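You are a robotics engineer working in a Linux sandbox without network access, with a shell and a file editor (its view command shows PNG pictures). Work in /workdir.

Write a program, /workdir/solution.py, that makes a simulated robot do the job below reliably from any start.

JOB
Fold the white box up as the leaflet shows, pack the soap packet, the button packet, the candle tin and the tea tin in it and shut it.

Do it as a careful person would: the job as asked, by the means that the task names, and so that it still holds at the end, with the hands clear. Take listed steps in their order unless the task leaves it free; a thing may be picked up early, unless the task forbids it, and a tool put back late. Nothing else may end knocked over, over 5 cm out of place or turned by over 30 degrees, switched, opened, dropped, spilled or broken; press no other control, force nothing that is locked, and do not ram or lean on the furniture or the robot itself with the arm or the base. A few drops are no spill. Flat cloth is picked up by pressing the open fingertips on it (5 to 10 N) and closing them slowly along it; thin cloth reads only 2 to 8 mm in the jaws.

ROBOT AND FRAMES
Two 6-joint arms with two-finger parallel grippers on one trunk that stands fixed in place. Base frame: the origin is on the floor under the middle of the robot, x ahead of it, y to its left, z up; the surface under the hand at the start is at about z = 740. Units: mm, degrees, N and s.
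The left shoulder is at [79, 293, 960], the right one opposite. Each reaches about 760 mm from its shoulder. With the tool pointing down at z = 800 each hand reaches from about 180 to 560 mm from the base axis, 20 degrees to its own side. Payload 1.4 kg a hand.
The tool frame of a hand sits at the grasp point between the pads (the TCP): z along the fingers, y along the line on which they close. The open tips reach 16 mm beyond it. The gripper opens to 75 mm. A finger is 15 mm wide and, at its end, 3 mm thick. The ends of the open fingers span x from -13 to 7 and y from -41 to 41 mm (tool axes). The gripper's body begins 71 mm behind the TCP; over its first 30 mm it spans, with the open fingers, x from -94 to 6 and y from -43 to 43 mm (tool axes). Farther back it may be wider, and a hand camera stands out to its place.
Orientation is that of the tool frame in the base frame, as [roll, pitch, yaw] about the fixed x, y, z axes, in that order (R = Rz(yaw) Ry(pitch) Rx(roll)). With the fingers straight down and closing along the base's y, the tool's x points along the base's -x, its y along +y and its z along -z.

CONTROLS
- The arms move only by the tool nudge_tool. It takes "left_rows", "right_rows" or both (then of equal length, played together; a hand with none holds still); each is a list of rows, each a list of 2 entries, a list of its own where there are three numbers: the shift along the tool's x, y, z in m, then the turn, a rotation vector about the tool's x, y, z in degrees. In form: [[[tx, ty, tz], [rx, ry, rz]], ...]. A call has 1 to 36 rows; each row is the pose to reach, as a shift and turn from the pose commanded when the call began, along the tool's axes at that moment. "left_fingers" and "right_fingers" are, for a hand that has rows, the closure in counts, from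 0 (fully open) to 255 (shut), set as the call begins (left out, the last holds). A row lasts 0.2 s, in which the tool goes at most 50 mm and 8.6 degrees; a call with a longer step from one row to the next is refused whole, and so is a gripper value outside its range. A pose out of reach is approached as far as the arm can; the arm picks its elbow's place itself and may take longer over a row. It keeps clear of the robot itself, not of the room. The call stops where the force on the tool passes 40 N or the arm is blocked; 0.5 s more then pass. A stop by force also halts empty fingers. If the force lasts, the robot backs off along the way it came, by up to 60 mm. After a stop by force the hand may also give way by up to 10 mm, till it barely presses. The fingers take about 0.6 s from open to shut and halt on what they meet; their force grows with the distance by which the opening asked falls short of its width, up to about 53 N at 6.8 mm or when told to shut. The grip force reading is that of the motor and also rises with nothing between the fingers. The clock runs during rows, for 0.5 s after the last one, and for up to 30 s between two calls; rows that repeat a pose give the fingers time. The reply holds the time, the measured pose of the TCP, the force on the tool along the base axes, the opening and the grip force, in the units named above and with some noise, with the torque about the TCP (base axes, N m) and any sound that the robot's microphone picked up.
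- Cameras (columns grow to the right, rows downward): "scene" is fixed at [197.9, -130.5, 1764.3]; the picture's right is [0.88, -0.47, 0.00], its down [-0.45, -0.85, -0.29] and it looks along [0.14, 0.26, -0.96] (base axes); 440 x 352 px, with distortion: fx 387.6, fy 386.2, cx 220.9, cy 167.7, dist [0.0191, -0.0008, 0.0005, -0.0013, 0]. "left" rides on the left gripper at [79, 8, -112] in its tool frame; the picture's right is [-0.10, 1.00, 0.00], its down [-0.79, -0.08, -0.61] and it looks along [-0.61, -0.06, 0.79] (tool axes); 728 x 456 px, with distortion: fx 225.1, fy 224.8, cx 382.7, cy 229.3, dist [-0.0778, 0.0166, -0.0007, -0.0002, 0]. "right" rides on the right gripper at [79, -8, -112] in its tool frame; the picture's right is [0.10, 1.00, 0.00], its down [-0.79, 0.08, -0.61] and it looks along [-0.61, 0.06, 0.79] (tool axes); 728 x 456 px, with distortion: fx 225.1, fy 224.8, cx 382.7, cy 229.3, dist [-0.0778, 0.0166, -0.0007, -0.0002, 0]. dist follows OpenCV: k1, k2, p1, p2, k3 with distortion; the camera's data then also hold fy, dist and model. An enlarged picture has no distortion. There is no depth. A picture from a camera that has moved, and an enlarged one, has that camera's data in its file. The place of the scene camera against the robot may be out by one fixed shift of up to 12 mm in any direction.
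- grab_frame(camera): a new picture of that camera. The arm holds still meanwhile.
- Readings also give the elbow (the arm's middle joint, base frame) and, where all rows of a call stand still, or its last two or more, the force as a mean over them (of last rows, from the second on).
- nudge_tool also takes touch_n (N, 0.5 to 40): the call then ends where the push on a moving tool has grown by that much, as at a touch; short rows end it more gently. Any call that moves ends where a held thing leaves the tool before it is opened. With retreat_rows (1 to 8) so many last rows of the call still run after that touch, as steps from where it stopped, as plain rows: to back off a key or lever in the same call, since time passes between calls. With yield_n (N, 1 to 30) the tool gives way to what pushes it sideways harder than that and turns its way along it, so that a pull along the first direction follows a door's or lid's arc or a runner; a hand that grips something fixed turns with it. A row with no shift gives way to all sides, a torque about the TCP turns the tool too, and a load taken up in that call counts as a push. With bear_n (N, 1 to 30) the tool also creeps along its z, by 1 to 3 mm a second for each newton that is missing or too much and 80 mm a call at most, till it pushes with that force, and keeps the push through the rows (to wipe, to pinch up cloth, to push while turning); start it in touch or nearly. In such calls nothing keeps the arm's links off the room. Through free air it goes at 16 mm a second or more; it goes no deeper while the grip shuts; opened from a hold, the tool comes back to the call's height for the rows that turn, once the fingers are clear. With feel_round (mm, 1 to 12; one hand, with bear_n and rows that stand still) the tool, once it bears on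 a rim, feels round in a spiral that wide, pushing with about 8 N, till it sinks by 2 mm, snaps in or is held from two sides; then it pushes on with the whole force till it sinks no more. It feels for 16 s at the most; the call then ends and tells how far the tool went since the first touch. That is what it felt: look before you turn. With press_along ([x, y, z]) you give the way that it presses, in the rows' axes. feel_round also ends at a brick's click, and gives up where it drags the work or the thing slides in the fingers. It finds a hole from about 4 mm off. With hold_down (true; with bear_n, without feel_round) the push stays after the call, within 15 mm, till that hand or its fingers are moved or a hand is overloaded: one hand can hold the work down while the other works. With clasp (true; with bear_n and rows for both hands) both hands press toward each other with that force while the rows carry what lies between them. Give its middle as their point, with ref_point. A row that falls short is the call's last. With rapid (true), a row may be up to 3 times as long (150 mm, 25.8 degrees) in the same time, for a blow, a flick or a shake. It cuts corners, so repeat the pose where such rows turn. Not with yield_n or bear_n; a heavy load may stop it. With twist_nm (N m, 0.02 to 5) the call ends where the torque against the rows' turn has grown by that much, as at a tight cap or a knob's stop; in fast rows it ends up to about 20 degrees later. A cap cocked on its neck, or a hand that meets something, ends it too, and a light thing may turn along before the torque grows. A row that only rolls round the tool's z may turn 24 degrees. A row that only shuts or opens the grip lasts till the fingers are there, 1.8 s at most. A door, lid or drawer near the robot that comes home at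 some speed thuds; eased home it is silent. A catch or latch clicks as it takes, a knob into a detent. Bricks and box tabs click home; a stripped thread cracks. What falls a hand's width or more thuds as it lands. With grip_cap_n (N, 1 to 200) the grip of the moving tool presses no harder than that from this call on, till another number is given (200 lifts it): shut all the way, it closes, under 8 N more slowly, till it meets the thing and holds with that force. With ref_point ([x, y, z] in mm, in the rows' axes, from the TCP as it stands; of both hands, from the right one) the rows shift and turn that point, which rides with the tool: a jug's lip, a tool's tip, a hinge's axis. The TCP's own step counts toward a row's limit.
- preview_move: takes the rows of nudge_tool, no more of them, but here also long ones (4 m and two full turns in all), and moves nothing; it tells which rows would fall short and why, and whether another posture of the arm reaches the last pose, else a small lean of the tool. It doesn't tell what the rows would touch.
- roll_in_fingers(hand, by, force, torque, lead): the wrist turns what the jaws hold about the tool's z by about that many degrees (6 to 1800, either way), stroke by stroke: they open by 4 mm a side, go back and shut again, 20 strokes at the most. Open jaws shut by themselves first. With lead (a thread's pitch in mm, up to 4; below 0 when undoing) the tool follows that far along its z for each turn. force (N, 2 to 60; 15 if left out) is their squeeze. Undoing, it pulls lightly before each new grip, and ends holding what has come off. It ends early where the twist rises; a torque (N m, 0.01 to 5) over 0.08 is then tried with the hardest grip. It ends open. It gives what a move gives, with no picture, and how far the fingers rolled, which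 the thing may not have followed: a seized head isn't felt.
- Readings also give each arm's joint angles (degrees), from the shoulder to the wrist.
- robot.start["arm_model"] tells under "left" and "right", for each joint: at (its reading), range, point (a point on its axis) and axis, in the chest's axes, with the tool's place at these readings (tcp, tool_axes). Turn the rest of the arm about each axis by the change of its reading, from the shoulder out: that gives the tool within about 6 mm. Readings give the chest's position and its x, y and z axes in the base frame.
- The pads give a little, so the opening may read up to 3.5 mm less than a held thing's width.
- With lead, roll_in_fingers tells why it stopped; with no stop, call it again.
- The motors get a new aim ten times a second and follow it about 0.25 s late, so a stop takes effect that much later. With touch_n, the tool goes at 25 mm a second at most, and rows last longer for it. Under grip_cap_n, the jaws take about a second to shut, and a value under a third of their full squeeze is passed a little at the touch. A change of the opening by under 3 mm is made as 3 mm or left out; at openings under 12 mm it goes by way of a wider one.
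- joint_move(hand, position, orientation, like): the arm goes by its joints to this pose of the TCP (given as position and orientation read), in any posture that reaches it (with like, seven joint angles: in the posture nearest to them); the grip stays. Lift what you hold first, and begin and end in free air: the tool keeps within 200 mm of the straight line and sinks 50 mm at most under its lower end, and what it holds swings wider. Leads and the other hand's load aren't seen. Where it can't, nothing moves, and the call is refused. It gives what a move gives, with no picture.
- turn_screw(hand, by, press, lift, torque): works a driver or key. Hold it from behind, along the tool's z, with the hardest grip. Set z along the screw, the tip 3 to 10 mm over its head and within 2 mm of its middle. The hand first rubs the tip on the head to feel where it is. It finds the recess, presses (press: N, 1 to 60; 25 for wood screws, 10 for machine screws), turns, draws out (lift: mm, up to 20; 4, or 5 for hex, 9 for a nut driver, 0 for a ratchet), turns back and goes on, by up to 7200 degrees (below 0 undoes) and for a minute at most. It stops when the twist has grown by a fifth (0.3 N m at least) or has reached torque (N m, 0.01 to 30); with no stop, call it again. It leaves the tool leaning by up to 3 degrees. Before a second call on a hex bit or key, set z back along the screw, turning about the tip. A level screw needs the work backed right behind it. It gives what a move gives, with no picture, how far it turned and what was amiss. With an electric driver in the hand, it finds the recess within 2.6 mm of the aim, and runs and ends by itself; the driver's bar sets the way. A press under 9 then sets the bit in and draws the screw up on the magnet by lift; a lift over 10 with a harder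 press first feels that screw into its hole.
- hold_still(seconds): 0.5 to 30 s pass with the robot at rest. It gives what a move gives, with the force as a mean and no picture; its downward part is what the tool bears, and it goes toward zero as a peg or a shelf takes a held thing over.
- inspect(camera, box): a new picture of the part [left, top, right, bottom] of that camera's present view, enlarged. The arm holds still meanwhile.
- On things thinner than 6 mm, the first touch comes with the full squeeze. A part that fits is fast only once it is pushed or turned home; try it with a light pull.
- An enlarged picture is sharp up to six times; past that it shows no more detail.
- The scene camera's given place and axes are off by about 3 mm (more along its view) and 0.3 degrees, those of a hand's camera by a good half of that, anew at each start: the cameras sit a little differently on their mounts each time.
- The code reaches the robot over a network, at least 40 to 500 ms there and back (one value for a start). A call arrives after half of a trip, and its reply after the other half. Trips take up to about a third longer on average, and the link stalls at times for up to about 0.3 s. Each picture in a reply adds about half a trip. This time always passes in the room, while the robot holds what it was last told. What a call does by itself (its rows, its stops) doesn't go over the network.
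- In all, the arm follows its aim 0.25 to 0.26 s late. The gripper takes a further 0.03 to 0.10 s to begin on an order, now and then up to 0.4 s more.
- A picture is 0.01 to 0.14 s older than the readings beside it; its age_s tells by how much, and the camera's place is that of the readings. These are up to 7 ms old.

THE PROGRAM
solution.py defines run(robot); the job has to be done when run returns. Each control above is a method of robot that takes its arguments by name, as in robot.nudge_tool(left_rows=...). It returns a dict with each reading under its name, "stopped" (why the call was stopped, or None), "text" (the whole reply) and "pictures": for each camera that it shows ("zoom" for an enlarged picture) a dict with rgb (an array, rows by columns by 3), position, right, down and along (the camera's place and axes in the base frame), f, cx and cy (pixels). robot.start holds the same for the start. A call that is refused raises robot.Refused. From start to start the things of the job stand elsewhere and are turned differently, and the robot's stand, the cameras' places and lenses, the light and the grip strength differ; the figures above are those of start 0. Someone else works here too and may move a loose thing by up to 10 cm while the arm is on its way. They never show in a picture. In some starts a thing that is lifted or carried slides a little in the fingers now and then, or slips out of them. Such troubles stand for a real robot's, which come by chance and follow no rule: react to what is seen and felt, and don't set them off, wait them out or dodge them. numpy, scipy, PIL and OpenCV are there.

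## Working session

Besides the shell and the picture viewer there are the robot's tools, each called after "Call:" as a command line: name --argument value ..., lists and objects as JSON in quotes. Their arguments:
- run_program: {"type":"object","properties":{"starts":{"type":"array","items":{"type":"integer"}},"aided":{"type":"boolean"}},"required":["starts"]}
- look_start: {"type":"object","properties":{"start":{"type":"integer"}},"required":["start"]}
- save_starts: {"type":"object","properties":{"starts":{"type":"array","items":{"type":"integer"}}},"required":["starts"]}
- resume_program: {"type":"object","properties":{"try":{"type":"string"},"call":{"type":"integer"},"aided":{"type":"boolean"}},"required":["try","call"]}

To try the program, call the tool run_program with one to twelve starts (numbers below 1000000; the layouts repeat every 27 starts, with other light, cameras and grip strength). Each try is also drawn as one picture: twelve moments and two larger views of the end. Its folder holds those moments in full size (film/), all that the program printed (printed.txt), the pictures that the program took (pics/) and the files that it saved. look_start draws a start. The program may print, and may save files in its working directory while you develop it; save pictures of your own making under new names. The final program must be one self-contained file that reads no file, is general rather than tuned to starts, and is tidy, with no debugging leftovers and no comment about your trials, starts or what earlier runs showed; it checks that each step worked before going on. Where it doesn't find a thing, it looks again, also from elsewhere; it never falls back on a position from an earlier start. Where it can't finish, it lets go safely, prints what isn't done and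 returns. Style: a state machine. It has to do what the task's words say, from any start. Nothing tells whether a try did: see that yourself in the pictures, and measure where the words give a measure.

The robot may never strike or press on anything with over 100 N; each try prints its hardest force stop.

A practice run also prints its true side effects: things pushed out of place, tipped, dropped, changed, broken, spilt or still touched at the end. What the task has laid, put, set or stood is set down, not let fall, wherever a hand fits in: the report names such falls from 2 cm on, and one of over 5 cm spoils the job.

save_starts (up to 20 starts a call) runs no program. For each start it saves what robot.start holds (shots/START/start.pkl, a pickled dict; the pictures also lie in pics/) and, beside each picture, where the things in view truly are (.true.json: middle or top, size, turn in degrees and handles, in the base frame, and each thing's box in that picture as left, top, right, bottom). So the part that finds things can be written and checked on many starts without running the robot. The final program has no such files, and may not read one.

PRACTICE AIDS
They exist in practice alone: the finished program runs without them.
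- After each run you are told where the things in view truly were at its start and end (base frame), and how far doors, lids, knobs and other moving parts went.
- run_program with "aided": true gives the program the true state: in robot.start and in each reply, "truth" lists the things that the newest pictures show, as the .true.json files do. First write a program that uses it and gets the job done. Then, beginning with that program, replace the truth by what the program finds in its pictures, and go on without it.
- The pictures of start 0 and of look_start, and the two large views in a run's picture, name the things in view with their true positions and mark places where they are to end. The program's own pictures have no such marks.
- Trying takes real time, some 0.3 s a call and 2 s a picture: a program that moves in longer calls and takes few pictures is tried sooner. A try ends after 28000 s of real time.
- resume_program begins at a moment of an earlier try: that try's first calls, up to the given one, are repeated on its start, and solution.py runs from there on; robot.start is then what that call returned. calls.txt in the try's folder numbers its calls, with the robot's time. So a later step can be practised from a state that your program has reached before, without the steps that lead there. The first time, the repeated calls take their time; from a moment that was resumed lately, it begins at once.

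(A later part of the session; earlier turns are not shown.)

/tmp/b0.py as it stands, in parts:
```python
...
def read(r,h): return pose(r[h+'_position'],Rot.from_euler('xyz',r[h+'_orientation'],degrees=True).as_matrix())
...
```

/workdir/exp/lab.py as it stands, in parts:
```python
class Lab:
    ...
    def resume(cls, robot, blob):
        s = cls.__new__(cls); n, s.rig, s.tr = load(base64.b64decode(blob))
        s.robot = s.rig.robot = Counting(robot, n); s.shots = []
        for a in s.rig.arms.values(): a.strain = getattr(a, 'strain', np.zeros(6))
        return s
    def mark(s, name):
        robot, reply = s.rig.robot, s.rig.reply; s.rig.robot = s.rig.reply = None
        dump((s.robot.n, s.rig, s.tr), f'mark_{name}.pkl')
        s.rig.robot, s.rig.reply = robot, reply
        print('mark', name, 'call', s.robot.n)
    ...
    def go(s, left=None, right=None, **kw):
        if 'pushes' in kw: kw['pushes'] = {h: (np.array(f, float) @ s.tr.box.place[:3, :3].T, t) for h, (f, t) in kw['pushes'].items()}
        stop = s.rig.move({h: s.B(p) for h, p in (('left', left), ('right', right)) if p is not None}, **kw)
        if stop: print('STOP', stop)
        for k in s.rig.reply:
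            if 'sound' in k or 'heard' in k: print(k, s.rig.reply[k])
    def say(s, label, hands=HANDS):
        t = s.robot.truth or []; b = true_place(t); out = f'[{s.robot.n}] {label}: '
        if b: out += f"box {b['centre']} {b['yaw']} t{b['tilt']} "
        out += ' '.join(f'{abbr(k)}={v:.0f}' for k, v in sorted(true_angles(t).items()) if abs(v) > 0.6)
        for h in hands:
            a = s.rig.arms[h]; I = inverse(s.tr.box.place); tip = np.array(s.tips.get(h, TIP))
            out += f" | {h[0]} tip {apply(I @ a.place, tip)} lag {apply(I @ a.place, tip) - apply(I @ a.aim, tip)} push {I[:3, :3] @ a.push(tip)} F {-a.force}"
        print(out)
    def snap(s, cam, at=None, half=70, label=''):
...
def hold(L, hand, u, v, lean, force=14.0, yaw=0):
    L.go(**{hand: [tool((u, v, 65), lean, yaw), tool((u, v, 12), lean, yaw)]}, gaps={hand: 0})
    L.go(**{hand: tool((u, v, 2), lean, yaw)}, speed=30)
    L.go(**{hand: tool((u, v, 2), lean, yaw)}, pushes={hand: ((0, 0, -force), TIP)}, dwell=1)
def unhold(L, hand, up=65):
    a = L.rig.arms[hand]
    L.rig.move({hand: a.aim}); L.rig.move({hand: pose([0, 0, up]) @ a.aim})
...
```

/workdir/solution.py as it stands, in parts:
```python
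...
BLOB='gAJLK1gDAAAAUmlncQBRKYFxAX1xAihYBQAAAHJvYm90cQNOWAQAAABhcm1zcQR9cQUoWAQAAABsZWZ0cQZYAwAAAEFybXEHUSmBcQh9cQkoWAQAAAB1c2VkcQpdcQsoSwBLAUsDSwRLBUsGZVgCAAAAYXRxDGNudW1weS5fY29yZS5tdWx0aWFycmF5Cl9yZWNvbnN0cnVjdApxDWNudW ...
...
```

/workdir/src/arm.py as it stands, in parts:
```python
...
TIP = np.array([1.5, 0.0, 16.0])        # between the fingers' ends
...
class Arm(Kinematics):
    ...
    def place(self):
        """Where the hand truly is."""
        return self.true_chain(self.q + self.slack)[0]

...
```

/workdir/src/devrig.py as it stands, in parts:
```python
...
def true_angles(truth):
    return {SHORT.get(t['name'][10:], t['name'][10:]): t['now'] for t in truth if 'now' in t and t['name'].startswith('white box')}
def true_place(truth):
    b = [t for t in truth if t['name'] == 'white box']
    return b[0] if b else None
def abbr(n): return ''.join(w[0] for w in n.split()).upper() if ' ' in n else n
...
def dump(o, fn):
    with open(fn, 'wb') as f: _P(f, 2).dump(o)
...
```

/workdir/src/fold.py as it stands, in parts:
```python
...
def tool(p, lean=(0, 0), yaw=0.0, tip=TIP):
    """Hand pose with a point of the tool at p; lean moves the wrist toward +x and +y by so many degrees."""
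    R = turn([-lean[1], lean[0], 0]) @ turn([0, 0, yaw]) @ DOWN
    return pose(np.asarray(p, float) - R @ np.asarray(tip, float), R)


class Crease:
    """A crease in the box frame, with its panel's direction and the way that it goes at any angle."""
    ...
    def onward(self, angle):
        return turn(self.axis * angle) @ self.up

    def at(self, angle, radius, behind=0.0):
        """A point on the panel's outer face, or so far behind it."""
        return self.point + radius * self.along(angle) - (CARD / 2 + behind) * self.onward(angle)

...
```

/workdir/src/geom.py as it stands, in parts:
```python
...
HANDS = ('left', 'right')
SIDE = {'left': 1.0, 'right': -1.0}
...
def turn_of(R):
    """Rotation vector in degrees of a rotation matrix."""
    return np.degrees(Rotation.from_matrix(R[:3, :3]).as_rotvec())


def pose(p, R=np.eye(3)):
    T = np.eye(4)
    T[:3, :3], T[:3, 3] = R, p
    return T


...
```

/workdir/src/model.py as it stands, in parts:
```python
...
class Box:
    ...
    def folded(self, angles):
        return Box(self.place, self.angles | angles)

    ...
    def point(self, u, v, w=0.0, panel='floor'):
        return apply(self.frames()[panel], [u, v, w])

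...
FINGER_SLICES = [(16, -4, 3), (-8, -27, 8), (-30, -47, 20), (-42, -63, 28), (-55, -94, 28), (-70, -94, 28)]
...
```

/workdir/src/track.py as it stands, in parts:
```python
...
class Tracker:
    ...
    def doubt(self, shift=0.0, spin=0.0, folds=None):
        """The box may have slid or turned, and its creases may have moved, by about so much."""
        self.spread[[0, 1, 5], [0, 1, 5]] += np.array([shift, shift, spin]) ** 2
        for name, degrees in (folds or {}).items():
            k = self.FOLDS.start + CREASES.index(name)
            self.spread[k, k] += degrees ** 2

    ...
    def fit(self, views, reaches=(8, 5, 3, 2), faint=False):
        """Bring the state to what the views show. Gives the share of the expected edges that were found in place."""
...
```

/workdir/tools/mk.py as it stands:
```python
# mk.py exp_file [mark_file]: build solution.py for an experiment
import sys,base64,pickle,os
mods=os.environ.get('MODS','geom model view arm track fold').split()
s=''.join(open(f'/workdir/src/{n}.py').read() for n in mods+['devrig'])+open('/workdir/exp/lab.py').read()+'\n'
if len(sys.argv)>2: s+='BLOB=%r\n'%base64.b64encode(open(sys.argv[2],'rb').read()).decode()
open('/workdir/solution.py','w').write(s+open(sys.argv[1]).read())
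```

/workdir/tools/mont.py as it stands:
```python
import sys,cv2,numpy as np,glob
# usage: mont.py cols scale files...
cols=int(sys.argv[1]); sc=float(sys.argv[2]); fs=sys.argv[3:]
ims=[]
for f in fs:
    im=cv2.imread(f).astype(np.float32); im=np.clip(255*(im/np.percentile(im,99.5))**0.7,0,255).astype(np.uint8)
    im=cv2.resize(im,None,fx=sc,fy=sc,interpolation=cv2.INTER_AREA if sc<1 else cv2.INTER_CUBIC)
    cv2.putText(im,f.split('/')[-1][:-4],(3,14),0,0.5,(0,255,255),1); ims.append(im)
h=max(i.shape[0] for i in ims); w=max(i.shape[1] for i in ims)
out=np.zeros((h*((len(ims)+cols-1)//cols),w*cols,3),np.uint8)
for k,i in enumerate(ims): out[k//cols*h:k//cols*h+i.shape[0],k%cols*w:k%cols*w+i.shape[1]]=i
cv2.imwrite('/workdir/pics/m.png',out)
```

Call:
resume_program --try "019_start20" --call 43 --aided true

```text
start 20: the program ran to its end; ended at 171 s after 68 calls; force stops 0; side effects: none; picture: runs/020_start20/film.png
truly, at the start (base frame, mm): white box middle [367.0, -48.0, 741.0], turned -92.0 degrees; soap packet middle [405.0, 237.0, 749.0], turned 151.0 degrees; white box inside top [369.0, -48.0, 743.0], turned -92.0 degrees; button packet middle [279.0, -283.0, 749.0], turned 14.0 degrees; candle tin middle [323.0, 162.0, 750.0], turned -76.0 degrees; tea tin middle [466.0, -270.0, 750.0], turned -94.0 degrees; white box left front ear middle [277.0, 75.0, 741.0], turned to -0.0 degrees (shut 90.0, open 0.0); white box right side middle [363.0, -168.0, 741.0], turned to 0.0 degrees (shut 90.0, open 0.0); white box left side middle [372.0, 72.0, 741.0], turned to 0.0 degrees (shut 90.0, open 0.0); white box right front ear middle [268.0, -165.0, 741.0], turned to -0.0 degrees (shut 90.0, open 0.0); white box right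 back ear middle [455.0, -171.0, 741.0], turned to 0.0 degrees (shut 90.0, open 0.0); white box front wall middle [275.0, -45.0, 741.0], turned to -0.0 degrees (shut 90.0, open 0.0); white box left back ear middle [464.0, 68.0, 741.0], turned to 0.0 degrees (shut 90.0, open 0.0); white box wall top middle [248.0, -44.0, 741.0], turned to -0.0 degrees (shut 90.0, open 0.0); white box inner wall middle [221.0, -43.0, 741.0], turned to -0.0 degrees (shut 90.0, open 0.0); white box back wall middle [460.0, -52.0, 741.0], turned to -0.0 degrees (shut 90.0, open 0.0)
truly, at the end (base frame, mm): white box middle [367.0, -52.0, 742.0], turned -91.0 degrees; soap packet middle [405.0, 237.0, 749.0], turned 151.0 degrees; white box inside top [369.0, -52.0, 743.0], turned -91.0 degrees; button packet middle [279.0, -283.0, 749.0], turned 14.0 degrees; candle tin middle [323.0, 162.0, 750.0], turned -76.0 degrees; tea tin middle [466.0, -270.0, 750.0], turned -94.0 degrees; white box right side middle [365.0, -154.0, 764.0], turned to 76.0 degrees (shut 90.0, open 0.0); white box left side middle [370.0, 49.0, 765.0], turned to 80.1 degrees (shut 90.0, open 0.0); white box right back ear middle [455.0, -165.0, 762.0], turned to -19.6 degrees (shut 90.0, open 0.0); white box left back ear middle [462.0, 48.0, 764.0], turned to -3.1 degrees (shut 90.0, open 0.0); white box right front ear middle [271.0, -160.0, 762.0], turned to -18.4 degrees (shut 90.0, open 0.0); white box left front ear middle [275.0, 53.0, 764.0], turned to -3.2 degrees (shut 90.0, open 0.0); white box back wall middle [460.0, -54.0, 742.0], turned to 0.0 degrees (shut 90.0, open 0.0); white box front wall middle [274.0, -49.0, 742.0], turned to 0.1 degrees (shut 90.0, open 0.0); white box wall top middle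 [248.0, -49.0, 742.0], turned to -0.0 degrees (shut 90.0, open 0.0); white box inner wall middle [221.0, -48.0, 742.0], turned to 0.0 degrees (shut 90.0, open 0.0)
truly, parts that move: white box left front ear turns from 90 (shut) to 0 (open) degrees: -0 at the start, -15.9 to 0.1 on the way, -3.2 at the end; white box right side turns from 90 (shut) to 0 (open) degrees: 0 at the start, 0 to 151.2 on the way, 76 at the end; white box left side turns from 90 (shut) to 0 (open) degrees: 0 at the start, 0 to 142.1 on the way, 80.1 at the end; white box right front ear turns from 90 (shut) to 0 (open) degrees: -0 at the start, -47.6 to 0.1 on the way, -18.4 at the end; white box right back ear turns from 90 (shut) to 0 (open) degrees: 0 at the start, -47.5 to 0 on the way, -19.6 at the end; white box front wall turns from 90 (shut) to 0 (open) degrees: -0 at the start, -0 to 0.1 on the way, 0.1 at the end; white box left back ear turns from 90 (shut) to 0 (open) degrees: 0 at the start, -15.9 to 0 on the way, -3.1 at the end; white box wall top turns from 90 (shut) to 0 (open) degrees: -0 at the start, -0 to -0 on the way, -0 at the end
0] -92.0 t0 LS=9 RS=79
[61]    90 reads 85 r 35 ax -1.6 tr 3.8: box [367.0, -50.0, 741.0] -92.0 t0 LS=9 RS=90
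[62]    100 reads 92 r 35 ax -0.7 tr 4.2: box [367.0, -50.0, 741.0] -92.0 t0 LS=9 RS=98
[63]    110 reads 105 r 35 ax -0.5 tr 4.6: box [367.0, -50.0, 741.0] -92.0 t0 LS=9 RS=110
[64]    120 reads 115 r 36 ax -0.1 tr 5.6: box [367.0, -50.0, 741.0] -92.0 t0 LS=9 RS=119
[65]    130 reads 130 r 34 ax -1.0 tr 4.8: box [367.0, -50.0, 741.0] -92.0 t0 LS=9 RS=133
[66]    140 reads 134 r 34 ax -0.1 tr 7.2: box [367.0, -50.0, 741.0] -92.0 t0 LS=9 RBE=-2 RFE=-2 RS=136
[67]    150 reads 139 r 33 ax 0.9 tr 12.3: box [367.0, -50.0, 741.0] -92.0 t0 LS=9 RBE=-10 RFE=-10 RS=140
[68]    155 reads 145 r 33 ax 1.2 tr 17.3: box [367.0, -50.0, 741.0] -92.0 t0 LS=9 RBE=-21 RFE=-21 RS=144
[69]    155 reads 150 r 32 ax 0.2 tr 19.7: box [367.0, -50.0, 741.0] -92.0 t0 LS=9 RBE=-36 RFE=-36 RS=149
[70]    back 143.0 reads 151 ax -1.7 tr 6.3: box [367.0, -50.0, 741.0] -92.0 t0 LS=9 RBE=-48 RFE=-48 RS=151
[71]    back 131.0 reads 137 ax -1.4 tr 0.2: box [367.0, -49.0, 741.0] -92.0 t0 LS=9 RBE=-22 RFE=-22 RS=139
[72]    back 119.0 reads 119 ax -0.8 tr 0.3: box [367.0, -49.0, 741.0] -92.0 t0 LS=9 RBE=-22 RFE=-22 RS=122
[73]    back 107.0 reads 106 ax -1.0 tr 0.0: box [367.0, -50.0, 741.0] -92.0 t0 LS=9 RBE=-22 RFE=-22 RS=113
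[74]    back 95.0 reads 94 ax -0.8 tr 0.2: box [367.0, -50.0, 741.0] -92.0 t0 LS=9 RBE=-22 RFE=-22 RS=101
[75]    back 83.0 reads 83 ax -0.8 tr 0.2: box [367.0, -50.0, 741.0] -92.0 t0 LS=9 RBE=-22 RFE=-22 RS=91
[76]    back 71.0 reads 72 ax -0.0 tr 0.3: box [367.0, -50.0, 741.0] -92.0 t0 LS=9 RBE=-22 RFE=-22 RS=86
[77] right side rests: box [367.0, -50.0, 741.0] -92.0 t0 LS=9 RBE=-22 RFE=-22 RS=86
[88] down: box [367.0, -52.0, 741.0] -91.0 t0 LS=9 RBE=-20 RFE=-18 RS=76 | l tip [  0.8 156.1   2.3] lag [ 0.7  2.4 -0.6] push [-0.  -0.8 -1.5] F [-2.6 -0.9 -1.4]
[89] in: box [367.0, -52.0, 741.0] -91.0 t0 LS=11 RBE=-20 RFE=-18 RS=76 | l tip [ -1.4 135.2   3.2] lag [-1.5 -0.5  0.3] push [-0.  -1.7 -0.8] F [ 0.9 -1.9  0.5]
[97]    155 reads 145 r 35 ax 0.6 tr 10.7: box [367.0, -52.0, 741.0] -91.0 t0 LBE=-8 LFE=-8 LS=138 RBE=-20 RFE=-18 RS=76
[98]    155 reads 149 r 35 ax 0.2 tr 13.3: box [367.0, -52.0, 741.0] -91.0 t0 LBE=-16 LFE=-16 LS=142 RBE=-20 RFE=-18 RS=76
[106] left side rests: box [367.0, -52.0, 741.0] -91.0 t0 LBE=-3 LFE=-3 LS=80 RBE=-20 RFE=-18 RS=76
[111] end: box [367.0, -52.0, 742.0] -91.0 t0 LBE=-3 LFE=-3 LS=80 RBE=-20 RFE=-18 RS=76
mark sides call 111
```

```bash
cd /workdir; ls runs | tail -1; cat runs/$(ls runs | tail -1)/printed.txt | sed 's/box \[.*\] -9[0-9].0 //' | cut -c1-170 | head -12
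```

```text
020_start20
0.9929203539823008 [367.8 -47.6 739.7] 8.81303039597176 7.5508948492566486
[52] down: t0 LS=9 RS=8 | r tip [  -2.1 -157.4    1.5] lag [-1.9 -3.5 -1.4] push [ 0.1  0.7 -1.3] F [ 0.3  1.1 -2.1]
[53] in: t0 LS=9 RS=14 | r tip [  -0.  -140.2    2. ] lag [ 0.2 -4.3 -0.9] push [ 0.   3.4 -1.4] F [ 1.   4.2 -1.5]
[54]    20 reads 14 r 42 ax 1.8 tr 2.7: t0 LS=9 RS=22
[55]    30 reads 23 r 40 ax 1.5 tr 3.6: t0 LS=9 RS=30
[56]    40 reads 35 r 39 ax -0.5 tr 4.4: t0 LS=9 RS=40
[57]    50 reads 49 r 38 ax -0.7 tr 4.4: t0 LS=9 RS=50
[58]    60 reads 55 r 38 ax -0.9 tr 4.7: t0 LS=9 RS=57
[59]    70 reads 67 r 37 ax -1.6 tr 4.5: t0 LS=9 RS=71
[60]    80 reads 75 r 36 ax -1.5 tr 4.3: t0 LS=9 RS=79
[61]    90 reads 85 r 35 ax -1.6 tr 3.8: t0 LS=9 RS=90
[62]    100 reads 92 r 35 ax -0.7 tr 4.2: t0 LS=9 RS=98
```

```bash
cd /workdir
ls runs/020_start20/pics; python3 tools/mont.py 2 0.9 $(ls runs/020_start20/pics/*.png | tail -4)
```

```text
060_left.json
060_left.png
061_right.json
061_right.png
101_right.json
101_right.png
102_left.json
102_left.png
135_left.json
135_left.png
136_right.json
136_right.png
```

View /workdir/pics/m.png

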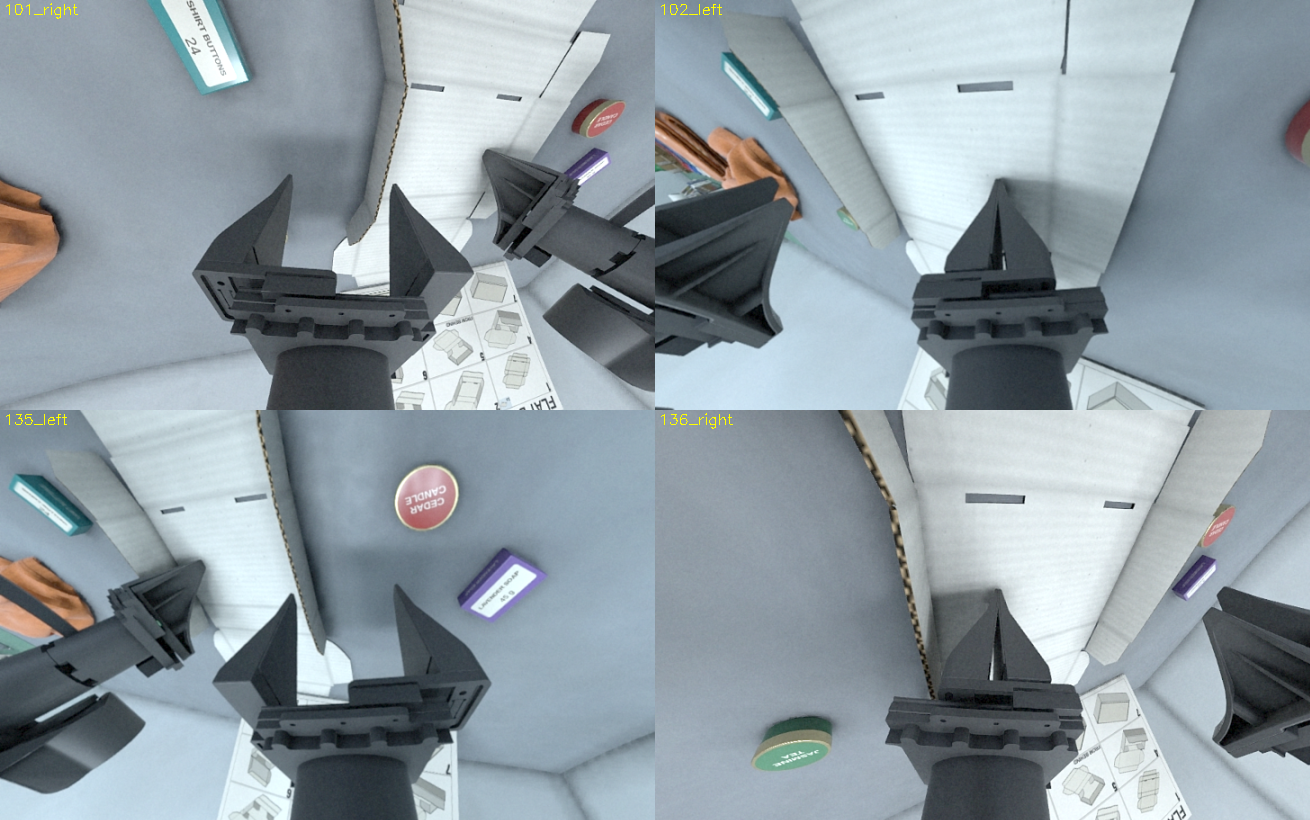

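```bash
cd /workdir; cat >> exp/lab.py <<'EOF'
def look(L, shift=3.0, cams=HANDS):
    views = [L.snap(c) for c in cams[:1]]; t = true_angles(L.robot.truth)
    for c in cams[1:]: views.append(L.snap(c)); t |= true_angles(L.robot.truth)
    L.tr.box = L.tr.box.folded(t); L.tr.doubt(shift, shift / 3)
    share = L.tr.fit(views, (12, 8, 5, 3, 2)); b = true_place(L.robot.truth)
    print(f'[{L.robot.n}] look {share:.2f}', L.tr.box.place[:3, 3], turn_of(L.tr.box.place)[2].round(1), 'true', b and (b['centre'], b['yaw'] + 90), ' '.join(f'{abbr(k)}={v:.0f}' for k, v in sorted(L.tr.box.angles.items()) if abs(v) > 0.6))
    robot, reply = L.rig.robot, L.rig.reply; L.rig.robot = L.rig.reply = None
    dump((L.tr, views, t, b), f'look_{L.robot.n}.pkl'); L.rig.robot, L.rig.reply = robot, reply
def finger(R, s, G, depth):
    """Corners (from the tool's origin, box axes) of the part of a finger that lies within depth above its lowest point."""
    zs = np.linspace(16, -42, 59); k = np.array(FINGER_SLICES)[::-1].T
    pts = np.array([(x, s * (G / 2 + y), z) for z in zs for x in (7, np.interp(z, k[0], k[1])) for y in (0, np.interp(z, k[0], k[2]))]) @ R.T
    return pts[pts[:, 2] <= pts[:, 2].min() + depth]
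def ear(L, hand, which, goal=145, G=75, lean=-15, depth=20):
    s = SIDE[hand]; name = f'{hand} {which} ear'
    upright = L.tr.box.folded({hand + ' side': 88})
    R = tool((0, 0, 0), (lean, 0))[:3, :3]; f = -s
    def P(box, t, r=42, G=G):
        c = Crease(box, name); pts = finger(R, f, G, depth); n = c.onward(t)
        p = pts[np.argmax(pts @ n)]; goal_ = c.at(t, r); goal_ = goal_ + c.axis * (46 - goal_[2]) / c.axis[2]
        mid = pts.mean(0); mid = mid + n * ((p - mid) @ n)
        T = pose(goal_ - mid, R); T[2, 3] = 46 - depth - pts[:, 2].min()
        return T
    tip = np.array([0, f * G / 2, 5]); L.tips[hand] = tip
    t0 = L.tr.box.angles[name] - 18; c = Crease(upright, name)
    L.go(**{hand: [pose(45 * Z) @ P(L.tr.box, t0), P(L.tr.box, t0)]}, gaps={hand: G}, speed=100)
    for ths in ([0, 15, 30], [45, 60], [75, 90], [105, 120]):
        L.go(**{hand: [P(upright, t) for t in ths]}, speed=40, pushes={hand: ([1.2 * c.onward(t) for t in ths], tip)}, dwell=1); L.say(f'  {name} {ths[-1]}', [hand])
    d = 36; g = 2.8 + 1.4 / np.cos(np.radians(180 - goal)) - 1.4 + d * np.tan(np.radians(180 - goal))
    pts = finger(R, f, 0, depth); far = (pts @ -c.out).max()
    def Q(G): return pose([c.point[0] - c.out[0] * (d - far), s * (98.5 - G / 2), 46 - depth - pts[:, 2].min()], R)
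    L.go(**{hand: Q(60)}, gaps={hand: 60}, speed=30, dwell=1); L.say('   gap 60', [hand])
    for G2 in (45, g): L.go(**{hand: Q(G2)}, gaps={hand: G2}, grip_cap_n=20, speed=30, dwell=2); L.say(f'   gap {G2:.0f} is {L.rig.arms[hand].gap}', [hand])
    L.go(**{hand: [pose(45 * Z) @ Q(g)]}, gaps={hand: g + 10}, speed=60, dwell=2); L.say('   up', [])
EOF
cat > exp/e11.py <<'EOF'
def run(robot):
    L=Lab.resume(robot,BLOB)
    for hand,other in (('right','left'),('left','right')):
        s=SIDE[hand]
        L.go(left=tool((0,110,90),(0,12)),right=tool((0,-110,90),(0,-12))); look(L)
        hold(L,other,0,-s*25,(0,-s*18),force=10)
        ear(L,hand,'front'); ear(L,hand,'back')
        unhold(L,other,80)
    L.go(left=tool((0,110,90),(0,12)),right=tool((0,-110,90),(0,-12))); look(L)
    L.mark('ears')
EOF
python3 - <<'EOF'
s=open('/workdir/exp/lab.py').read()
s=s.replace("""if b: out += f"box {b['centre']} {b['yaw']} t{b['tilt']} \"""","""if b: out += f"({b['centre'][0]:.0f},{b['centre'][1]:.0f},{b['yaw']+90:.0f}{',z%d t%d' % (b['centre'][2], b['tilt']) if b['tilt'] or b['centre'][2] > 742 else ''}) \"""")
s=s.replace("""F {-a.force}\"""","""\"""")
open('/workdir/exp/lab.py','w').write(s)
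EOF
python3 tools/mk.py exp/e11.py runs/020_start20/mark_sides.pkl
```

```text
(no output)
```

Call:
resume_program --try "020_start20" --call 111 --aided true

```text
start 20: the program ran to its end; ended at 270 s after 55 calls; force stops 0; side effects: none; picture: runs/021_start20/film.png
truly, at the start (base frame, mm): white box middle [367.0, -48.0, 741.0], turned -92.0 degrees; soap packet middle [405.0, 237.0, 749.0], turned 151.0 degrees; white box inside top [369.0, -48.0, 743.0], turned -92.0 degrees; button packet middle [279.0, -283.0, 749.0], turned 14.0 degrees; candle tin middle [323.0, 162.0, 750.0], turned -76.0 degrees; tea tin middle [466.0, -270.0, 750.0], turned -94.0 degrees; white box left front ear middle [277.0, 75.0, 741.0], turned to -0.0 degrees (shut 90.0, open 0.0); white box right side middle [363.0, -168.0, 741.0], turned to 0.0 degrees (shut 90.0, open 0.0); white box left side middle [372.0, 72.0, 741.0], turned to 0.0 degrees (shut 90.0, open 0.0); white box right front ear middle [268.0, -165.0, 741.0], turned to -0.0 degrees (shut 90.0, open 0.0); white box right back ear middle [455.0, -171.0, 741.0], turned to 0.0 degrees (shut 90.0, open 0.0); white box front wall middle [275.0, -45.0, 741.0], turned to -0.0 degrees (shut 90.0, open 0.0); white box left back ear middle [464.0, 68.0, 741.0], turned to 0.0 degrees (shut 90.0, open 0.0); white box wall top middle [248.0, -44.0, 741.0], turned to -0.0 degrees (shut 90.0, open 0.0); white box inner wall middle [221.0, -43.0, 741.0], turned to -0.0 degrees (shut 90.0, open 0.0); white box back wall middle [460.0, -52.0, 741.0], turned to -0.0 degrees (shut 90.0, open 0.0)
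truly, at the end (base frame, mm): white box middle [341.0, -54.0, 742.0], turned -94.0 degrees; soap packet middle [405.0, 237.0, 749.0], turned 151.0 degrees; white box inside top [343.0, -54.0, 743.0], turned -94.0 degrees; button packet middle [279.0, -283.0, 749.0], turned 14.0 degrees; candle tin middle [323.0, 162.0, 750.0], turned -76.0 degrees; tea tin middle [414.0, -212.0, 750.0], turned -96.0 degrees; white box right side middle [334.0, -152.0, 765.0], turned to 86.0 degrees (shut 90.0, open 0.0); white box left side middle [349.0, 46.0, 765.0], turned to 80.2 degrees (shut 90.0, open 0.0); white box left back ear middle [440.0, 38.0, 765.0], turned to 2.0 degrees (shut 90.0, open 0.0); white box right back ear middle [426.0, -158.0, 765.0], turned to 2.4 degrees (shut 90.0, open 0.0); white box right front ear middle [239.0, -145.0, 765.0], turned to 0.3 degrees (shut 90.0, open 0.0); white box left front ear middle [254.0, 52.0, 765.0], turned to 1.1 degrees (shut 90.0, open 0.0); white box back wall middle [434.0, -61.0, 742.0], turned to -0.0 degrees (shut 90.0, open 0.0); white box front wall middle [249.0, -47.0, 742.0], turned to 0.9 degrees (shut 90.0, open 0.0); white box wall top middle [222.0, -46.0, 742.0], turned to -0.1 degrees (shut 90.0, open 0.0); white box left lid wing middle [532.0, 41.0, 742.0], turned to 0.1 degrees (shut 90.0, open 0.0)
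truly, parts that move: white box left front ear turns from 90 (shut) to 0 (open) degrees: -0 at the start, -15.9 to 9.4 on the way, 1.1 at the end; white box right side turns from 90 (shut) to 0 (open) degrees: 0 at the start, 0 to 151.2 on the way, 86 at the end; white box left side turns from 90 (shut) to 0 (open) degrees: 0 at the start, 0 to 142.1 on the way, 80.2 at the end; white box right front ear turns from 90 (shut) to 0 (open) degrees: -0 at the start, -47.6 to 10.9 on the way, 0.3 at the end; white box right back ear turns from 90 (shut) to 0 (open) degrees: 0 at the start, -47.5 to 17 on the way, 2.4 at the end; white box front wall turns from 90 (shut) to 0 (open) degrees: -0 at the start, -7.1 to 1.2 on the way, 0.9 at the end; white box left back ear turns from 90 (shut) to 0 (open) degrees: 0 at the start, -15.9 to 14.4 on the way, 2 at the end; white box wall top turns from 90 (shut) to 0 (open) degrees: -0 at the start, -0.1 to 1.8 on the way, -0.1 at the end
.0, -49.0, 742.0], -6.0) front=1 LBE=-3 LFE=-3 LS=80 RBE=2 RS=86
[145]   left front ear 30: (351,-49,-6) LBE=-3 LFE=9 LS=100 RBE=2 RS=86 | l tip [-104.9   90.6   40.7] lag [4.2 0.6 2.3] push [ 0.2 -1.1 -1.1] 
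[146]   left front ear 60: (351,-49,-6) front=-1 LBE=-3 LFE=9 LS=105 RBE=2 RS=86 | l tip [-104.3   86.6   39.8] lag [-2.5 14.4  1.3] push [ 1.4 -3.6 -4.3] 
[147]   left front ear 90: (351,-49,-6,z742 t1) front=-2 inner=1 LBE=-3 LFE=9 LS=110 RBE=2 RS=86 | l tip [-101.6   84.4   36.1] lag [-18.6  26.1  -2.3] push [ 2.7 -4.7 -5. ] 
[148]   left front ear 120: (351,-49,-6,z742 t1) front=-2 inner=1 LBE=-3 LFE=8 LS=112 RBE=2 RS=86 | l tip [-90.1  88.   31.4] lag [-31.1  31.8  -7.1] push [ 4.  -4.1 -3.4] 
[149]    gap 60: (352,-50,-6,z742 t1) front=-2 inner=1 LBE=-3 LFE=7 LS=115 RBE=2 RS=86 | l tip [-85.8  78.9  30.1] lag [-40.2  48.   -8.4] push [ 4.1 -6.3 -4.6] 
[150]    gap 45 is 44.5: (352,-50,-6) front=-1 inner=1 LBE=-3 LFE=6 LS=111 RBE=2 RS=86 | l tip [-81.2  73.   29.1] lag [-35.6  34.6  -9.4] push [ 3.6 -5.  -2.9] 
[151]    gap 28 is 28.1: (352,-51,-6) LBE=-3 LFE=2 LS=109 RBE=2 RS=86 | l tip [-64.6  67.5  28.7] lag [-18.9  20.7  -9.7] push [ 1.6 -3.   0.2] 
[152]    up: (352,-51,-6) LBE=-3 LFE=2 LS=80 RBE=2 RS=86
[154]   left back ear 30: (352,-51,-6) LBE=13 LS=97 RBE=2 RS=86 | l tip [105.8  88.1  41.4] lag [-0.9 -0.6  2.9] push [-0.2 -0.7 -0.9] 
[155]   left back ear 60: (352,-51,-6) LBE=14 LS=100 RBE=2 RS=86 | l tip [104.8  84.9  41.5] lag [ 8.  14.6  3. ] push [-1.5 -2.8 -1.4] 
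[156]   left back ear 90: (352,-51,-6,z742 t1) back=-2 LBE=14 LS=105 lid=2 RBE=2 RS=86 | l tip [102.2  81.5  41.7] lag [25.9 23.1  3.2] push [-4.1 -3.7 -0.3] 
[157]   left back ear 120: (341,-56,-5,z742 t1) back=-2 front=1 LBE=14 LS=106 lid=2 RBE=2 RS=86 | l tip [84.6 79.4 42.3] lag [31.  21.   3.8] push [-4.9 -3.   0.2] 
[158]    gap 60: (341,-56,-4,z743 t1) back=-4 front=1 LBE=12 LS=111 lid=3 RBE=2 RS=86 | l tip [77.3 69.  43.5] lag [38.4 38.1  5.1] push [-5.3 -6.5 -0.8] 
[159]    gap 45 is 44.5: (340,-56,-4,z742 t1) back=-3 front=1 LBE=12 LS=109 lid=2 RBE=2 RS=86 | l tip [70.6 62.7 43.6] lag [31.7 24.3  5.1] push [-4.6 -5.  -0.5] 
[160]    gap 28 is 28.1: (340,-56,-4) back=-1 front=1 LBE=11 LS=104 lid=1 RBE=2 RS=86 | l tip [63.5 60.3 43.4] lag [24.6 13.6  4.9] push [-3.7 -3.3 -0.3] 
[161]    up: (340,-56,-4) front=1 LBE=2 LS=80 RBE=2 RS=86
[166] look 0.91 [342.3 -54.7 739.7] -4.8 true ([341.0, -54.0, 742.0], -4.0) front=1 LBE=2 LFE=1 LS=80 RBE=2 RS=86
mark ears call 166
```

```bash
cd /workdir; python3 - <<'EOF'
s=open('/workdir/exp/lab.py').read()
a=s.index('def finger(')
s=s[:a]+'''def finger(R, sides, G, depth):
    """Corners (from the tool's origin, box axes) of the part of a finger that lies within depth above its lowest point."""
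    zs = np.linspace(16, -42, 59); k = np.array(FINGER_SLICES)[::-1].T
    pts = np.array([(x, s * (G / 2 + y), z) for s in sides for z in zs for x in (7, np.interp(z, k[0], k[1])) for y in (0, np.interp(z, k[0], k[2]))]) @ R.T
    return pts[pts[:, 2] <= pts[:, 2].min() + depth]
def ear(L, hand, which, goal=145, G=75):
    s = SIDE[hand]; name = f'{hand} {which} ear'
    upright = L.tr.box.folded({hand + ' side': 87}); c = Crease(upright, name)
    def P(box, t, R, sides, G, low, r=43):
        c = Crease(box, name); pts = finger(R, sides, G, 46 - low); n = c.onward(t)
        p = pts[np.argmax(pts @ n)]; h = low + p[2] - pts[:, 2].min()
        goal_ = c.at(t, r); goal_ = goal_ + c.axis * (h - goal_[2]) / c.axis[2]
        mid = pts[pts[:, 2] < pts[:, 2].min() + 8].mean(0); mid = mid + n * ((p - mid) @ n)
        T = pose(goal_ - mid, R); T[2, 3] = low - pts[:, 2].min()
        return T
    R = tool((0, 0, 0), (-25 if which == 'front' else -8, s * 28))[:3, :3]; how = (R, (1, -1), 0, 9); tip = L.tips[hand] = TIP
    t0 = L.tr.box.angles[name] - 20
    L.go(**{hand: [pose(55 * Z) @ P(L.tr.box, t0, *how), P(L.tr.box, t0, *how)]}, gaps={hand: 0}, speed=100)
    for ths in ([0, 15, 30], [45, 60], [75, 90], [105]):
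        L.go(**{hand: [P(upright, t, *how) for t in ths]}, speed=40, pushes={hand: ([1.4 * c.onward(t) for t in ths], tip)}, dwell=1); L.say(f'  {name} {ths[-1]}', [hand])
    L.go(**{hand: [P(upright, t, *how) for t in (80, 55, 35)] + [pose(45 * Z) @ P(upright, 35, *how)]}, speed=80); L.say('  rest', [])
    R = tool((0, 0, 0), (-20 if which == 'front' else -8, 0))[:3, :3]; low = 26; how = (R, (-s,), G, low)
    tip = L.tips[hand] = np.array([0, -s * G / 2, 5])
    L.go(**{hand: [pose(35 * Z) @ P(upright, 25, *how), P(upright, 25, *how)]}, gaps={hand: G}, speed=80)
    for ths in ([45, 60, 75, 90], [105, 120]):
        L.go(**{hand: [P(upright, t, *how) for t in ths]}, speed=40, pushes={hand: ([1.2 * c.onward(t) * (t - 45) / 75 for t in ths], tip)}, dwell=1); L.say(f'  {name} {ths[-1]}', [hand])
    d = 36; g = 1.4 + 1.4 / np.cos(np.radians(180 - goal)) + d * np.tan(np.radians(180 - goal))
    pts = finger(R, (-s,), 0, 46 - low); far = (pts @ -c.out).max()
    def Q(G): return pose([c.point[0] - c.out[0] * (d - far), s * (98.5 - G / 2), low - pts[:, 2].min()], R)
    L.go(**{hand: Q(60)}, gaps={hand: 60}, speed=30, dwell=1); L.say('   gap 60', [hand])
    for G2 in (45, g): L.go(**{hand: Q(G2)}, gaps={hand: G2}, grip_cap_n=20, speed=30, dwell=2); L.say(f'   gap {G2:.0f} is {L.rig.arms[hand].gap}', [hand])
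    L.go(**{hand: [pose(45 * Z) @ Q(g)]}, gaps={hand: g + 10}, speed=60, dwell=2); L.say('   up', [])
'''
open('/workdir/exp/lab.py','w').write(s)
EOF
sed -i 's/hold(L,other,0,-s\*25,(0,-s\*18),force=10)/hold(L,other,0,-s*20,(0,-s*18),force=14)/' exp/e11.py
python3 tools/mk.py exp/e11.py runs/020_start20/mark_sides.pkl
```

```text
(no output)
```

Call:
resume_program --try "020_start20" --call 111 --aided true

```text
start 20: the program ran to its end; ended at 306 s after 71 calls; force stops 0; side effects: none; picture: runs/022_start20/film.png
truly, at the start (base frame, mm): white box middle [367.0, -48.0, 741.0], turned -92.0 degrees; soap packet middle [405.0, 237.0, 749.0], turned 151.0 degrees; white box inside top [369.0, -48.0, 743.0], turned -92.0 degrees; button packet middle [279.0, -283.0, 749.0], turned 14.0 degrees; candle tin middle [323.0, 162.0, 750.0], turned -76.0 degrees; tea tin middle [466.0, -270.0, 750.0], turned -94.0 degrees; white box left front ear middle [277.0, 75.0, 741.0], turned to -0.0 degrees (shut 90.0, open 0.0); white box right side middle [363.0, -168.0, 741.0], turned to 0.0 degrees (shut 90.0, open 0.0); white box left side middle [372.0, 72.0, 741.0], turned to 0.0 degrees (shut 90.0, open 0.0); white box right front ear middle [268.0, -165.0, 741.0], turned to -0.0 degrees (shut 90.0, open 0.0); white box right back ear middle [455.0, -171.0, 741.0], turned to 0.0 degrees (shut 90.0, open 0.0); white box front wall middle [275.0, -45.0, 741.0], turned to -0.0 degrees (shut 90.0, open 0.0); white box left back ear middle [464.0, 68.0, 741.0], turned to 0.0 degrees (shut 90.0, open 0.0); white box wall top middle [248.0, -44.0, 741.0], turned to -0.0 degrees (shut 90.0, open 0.0); white box inner wall middle [221.0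, -43.0, 741.0], turned to -0.0 degrees (shut 90.0, open 0.0); white box back wall middle [460.0, -52.0, 741.0], turned to -0.0 degrees (shut 90.0, open 0.0)
truly, at the end (base frame, mm): white box middle [367.0, -53.0, 742.0], turned -91.0 degrees; soap packet middle [405.0, 237.0, 749.0], turned 151.0 degrees; white box inside top [369.0, -53.0, 743.0], turned -91.0 degrees; button packet middle [279.0, -283.0, 749.0], turned 14.0 degrees; candle tin middle [323.0, 162.0, 750.0], turned -76.0 degrees; tea tin middle [466.0, -270.0, 750.0], turned -94.0 degrees; white box left side middle [369.0, 47.0, 765.0], turned to 80.1 degrees (shut 90.0, open 0.0); white box right side middle [365.0, -156.0, 764.0], turned to 76.0 degrees (shut 90.0, open 0.0); white box left back ear middle [462.0, 46.0, 764.0], turned to -3.1 degrees (shut 90.0, open 0.0); white box left front ear middle [275.0, 51.0, 764.0], turned to -3.2 degrees (shut 90.0, open 0.0); white box right back ear middle [455.0, -166.0, 762.0], turned to -19.6 degrees (shut 90.0, open 0.0); white box right front ear middle [271.0, -162.0, 762.0], turned to -18.4 degrees (shut 90.0, open 0.0); white box back wall middle [460.0, -56.0, 742.0], turned to 0.0 degrees (shut 90.0, open 0.0); white box front wall middle [274.0, -51.0, 742.0], turned to 0.1 degrees (shut 90.0, open 0.0); white box wall top middle [247.0, -50.0, 742.0], turned to -0.0 degrees (shut 90.0, open 0.0); white box left lid wing middle [553.0, 52.0, 742.0], turned to 0.1 degrees (shut 90.0, open 0.0)
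truly, parts that move: white box left front ear turns from 90 (shut) to 0 (open) degrees: -0 at the start, -3.2 to -0 on the way, -3.2 at the end; white box right side turns from 90 (shut) to 0 (open) degrees: 0 at the start, 0 to 76 on the way, 76 at the end; white box left side turns from 90 (shut) to 0 (open) degrees: 0 at the start, 0 to 80.1 on the way, 80.1 at the end; white box right front ear turns from 90 (shut) to 0 (open) degrees: -0 at the start, -18.4 to -0 on the way, -18.4 at the end; white box right back ear turns from 90 (shut) to 0 (open) degrees: 0 at the start, -19.6 to 0 on the way, -19.6 at the end; white box front wall turns from 90 (shut) to 0 (open) degrees: -0 at the start, -0 to 0.1 on the way, 0.1 at the end; white box left back ear turns from 90 (shut) to 0 (open) degrees: 0 at the start, -3.1 to 0 on the way, -3.1 at the end; white box wall top turns from 90 (shut) to 0 (open) degrees: -0 at the start, -0 to -0 on the way, -0 at the end
3,-1) LBE=-3 LFE=-3 LS=80 RBE=-20 RFE=-18 RS=76
[159]   left front ear 90: (367,-53,-1) LBE=-3 LFE=-3 LS=80 RBE=-20 RFE=-18 RS=76 | l tip [-79.8  53.3  93.3] lag [ 1.4 -4.1 54.5] push [  9.2 -12.6 -33.2] 
[160]   left front ear 120: (367,-53,-1) LBE=-3 LFE=-3 LS=80 RBE=-20 RFE=-18 RS=76 | l tip [-52.7  55.9  91.7] lag [ 3.7 -0.  52.9] push [  9.  -11.  -29.8] 
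[161]    gap 60: (367,-53,-1) LBE=-3 LFE=-3 LS=80 RBE=-20 RFE=-18 RS=76 | l tip [-43.   31.   91.3] lag [ 0.8  0.1 52.5] push [  7.3 -10.3 -26.1] 
[162]    gap 45 is 44.5: (367,-53,-1) LBE=-3 LFE=-3 LS=80 RBE=-20 RFE=-18 RS=76 | l tip [-45.8  37.1  88.1] lag [-2.  -1.3 49.3] push [  7.3 -10.  -25.6] 
[163]    gap 28 is 29.6: (367,-53,-1) LBE=-3 LFE=-3 LS=80 RBE=-20 RFE=-18 RS=76 | l tip [-46.2  45.7  88.9] lag [-2.3 -1.  50.1] push [  7.6 -10.3 -26.8] 
[164]    up: (367,-53,-1) LBE=-3 LFE=-3 LS=80 RBE=-20 RFE=-18 RS=76
[166]   left back ear 30: (367,-53,-1) LBE=-3 LS=80 RBE=-20 RFE=-18 RS=76 | l tip [101.4  73.8  66.7] lag [-6.  -6.7 55.5] push [  4.4 -10.3 -14.8] 
[167]   left back ear 60: (367,-53,-1) LBE=-3 LS=80 RBE=-20 RFE=-18 RS=76 | l tip [85.5 60.4 58.7] lag [-10.8  -4.   47.5] push [  4.   -9.8 -14. ] 
[168]   left back ear 90: (367,-53,-1) LBE=-3 LS=80 RBE=-20 RFE=-18 RS=76 | l tip [66.2 54.6 57.3] lag [-12.8   1.   46.1] push [  3.8 -10.6 -15.3] 
[169]   left back ear 105: (367,-53,-1) LBE=-3 LS=80 RBE=-20 RFE=-18 RS=76 | l tip [65.4 52.4 56.9] lag [-12.6   3.6  45.7] push [  3.7 -10.6 -15.5] 
[170]   rest: (367,-53,-1) LBE=-3 LS=80 RBE=-20 RFE=-18 RS=76
[172]   left back ear 90: (367,-53,-1) LBE=-3 LS=80 RBE=-20 RFE=-18 RS=76 | l tip [69.8 59.3 86.4] lag [-5.6  1.8 48.5] push [  3.4  -5.4 -14.9] 
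[173]   left back ear 120: (367,-53,-1) LBE=-3 LFE=-3 LS=80 RBE=-20 RFE=-18 RS=76 | l tip [43.2 65.5 84.3] lag [-9.   6.4 46.4] push [  2.9  -5.5 -16.2] 
[174]    gap 60: (367,-53,-1) LBE=-3 LFE=-3 LS=80 RBE=-20 RFE=-18 RS=76 | l tip [36.9 32.4 91.2] lag [-1.1  1.4 53.3] push [  3.5  -6.6 -16.9] 
[175]    gap 45 is 44.8: (367,-53,-1) LBE=-3 LFE=-3 LS=80 RBE=-20 RFE=-18 RS=76 | l tip [34.1 36.7 86.6] lag [-3.9 -1.7 48.7] push [  3.3  -6.  -15.7] 
[176]    gap 28 is 30.0: (367,-53,-1) LBE=-3 LFE=-3 LS=80 RBE=-20 RFE=-18 RS=76 | l tip [33.7 45.1 86.8] lag [-4.3 -1.7 48.9] push [  3.4  -6.1 -16.1] 
[177]    up: (367,-53,-1) LBE=-3 LFE=-3 LS=80 RBE=-20 RFE=-18 RS=76
[182] look 0.89 [368.4 -54.4 739.7] -1.9 true ([367.0, -53.0, 742.0], -1.0) LBE=-3 LFE=-3 LS=80 RBE=-20 RFE=-18 RS=76
mark ears call 182
```

```bash
cd /workdir; head -12 runs/022_start20/printed.txt | cut -c1-200; sed -n 112,125p runs/022_start20/calls.txt
```

```text
[114] look 0.92 [368.3 -52.7 739.7] -2.0 true ([367.0, -52.0, 742.0], -1.0) LBE=-3 LFE=-3 LS=80 RBE=-20 RFE=-18 RS=76
[119]   right front ear 30: (367,-53,-1) LBE=-3 LFE=-3 LS=80 RBE=-20 RFE=-18 RS=76 | r tip [-98.6 -78.2  73. ] lag [ 5.1  3.9 60.5] push [  68.   120.4 -175.3] 
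[120]   right front ear 60: (367,-53,-1) LBE=-3 LFE=-3 LS=80 RBE=-20 RFE=-18 RS=76 | r tip [-87.9 -64.   74.2] lag [ 9.6  3.8 61.7] push [  61.   104.2 -152.1] 
[121]   right front ear 90: (367,-53,-1) LBE=-3 LFE=-3 LS=80 RBE=-20 RFE=-18 RS=76 | r tip [-78.  -53.   72.6] lag [ 9.6  0.8 60.1] push [  53.4   88.7 -131. ] 
[122]   right front ear 105: (367,-53,-1) LBE=-3 LFE=-3 LS=80 RBE=-20 RFE=-18 RS=76 | r tip [-72.  -48.1  70.8] lag [ 8.8 -1.  58.3] push [  48.4   79.2 -119.2] 
[123]   rest: (367,-53,-1) LBE=-3 LFE=-3 LS=80 RBE=-20 RFE=-18 RS=76
[125]   right front ear 90: (367,-53,-1) LBE=-3 LFE=-3 LS=80 RBE=-20 RFE=-18 RS=76 | r tip [-78.6 -55.9  96.9] lag [ 2.9  1.8 58.3] push [ 15.9  20.1 -59.2] 
[126]   right front ear 120: (367,-53,-1) LBE=-3 LFE=-3 LS=80 RBE=-20 RFE=-18 RS=76 | r tip [-51.6 -57.5  95.7] lag [ 5.  -1.3 57.1] push [ 15.3  16.8 -51.9] 
[127]    gap 60: (367,-53,-1) LBE=-3 LFE=-3 LS=80 RBE=-20 RFE=-18 RS=76 | r tip [-43.1 -33.7  94.8] lag [ 1.  -2.6 56.1] push [ 12.2  15.5 -45. ] 
[128]    gap 45 is 45.2: (367,-53,-1) LBE=-3 LFE=-3 LS=80 RBE=-20 RFE=-18 RS=76 | r tip [-44.8 -37.3  94.9] lag [-0.7  1.4 56.2] push [ 12.5  15.6 -45.7] 
[129]    gap 28 is 30.4: (367,-53,-1) LBE=-3 LFE=-3 LS=80 RBE=-20 RFE=-18 RS=76 | r tip [-44.9 -47.2  94.3] lag [-0.9 -0.3 55.6] push [ 13.   15.8 -47.2] 
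[130]    up: (367,-53,-1) LBE=-3 LFE=-3 LS=80 RBE=-20 RFE=-18 RS=76
112 172.5 s nudge_tool
113 172.8 s grab_frame
114 173.4 s grab_frame
115 176.5 s nudge_tool
116 178.0 s nudge_tool
117 179.7 s nudge_tool
118 181.9 s nudge_tool
119 185.2 s nudge_tool
120 186.8 s nudge_tool
121 188.5 s nudge_tool
122 189.9 s nudge_tool
123 192.0 s nudge_tool
124 194.4 s nudge_tool
125 197.1 s nudge_tool
```

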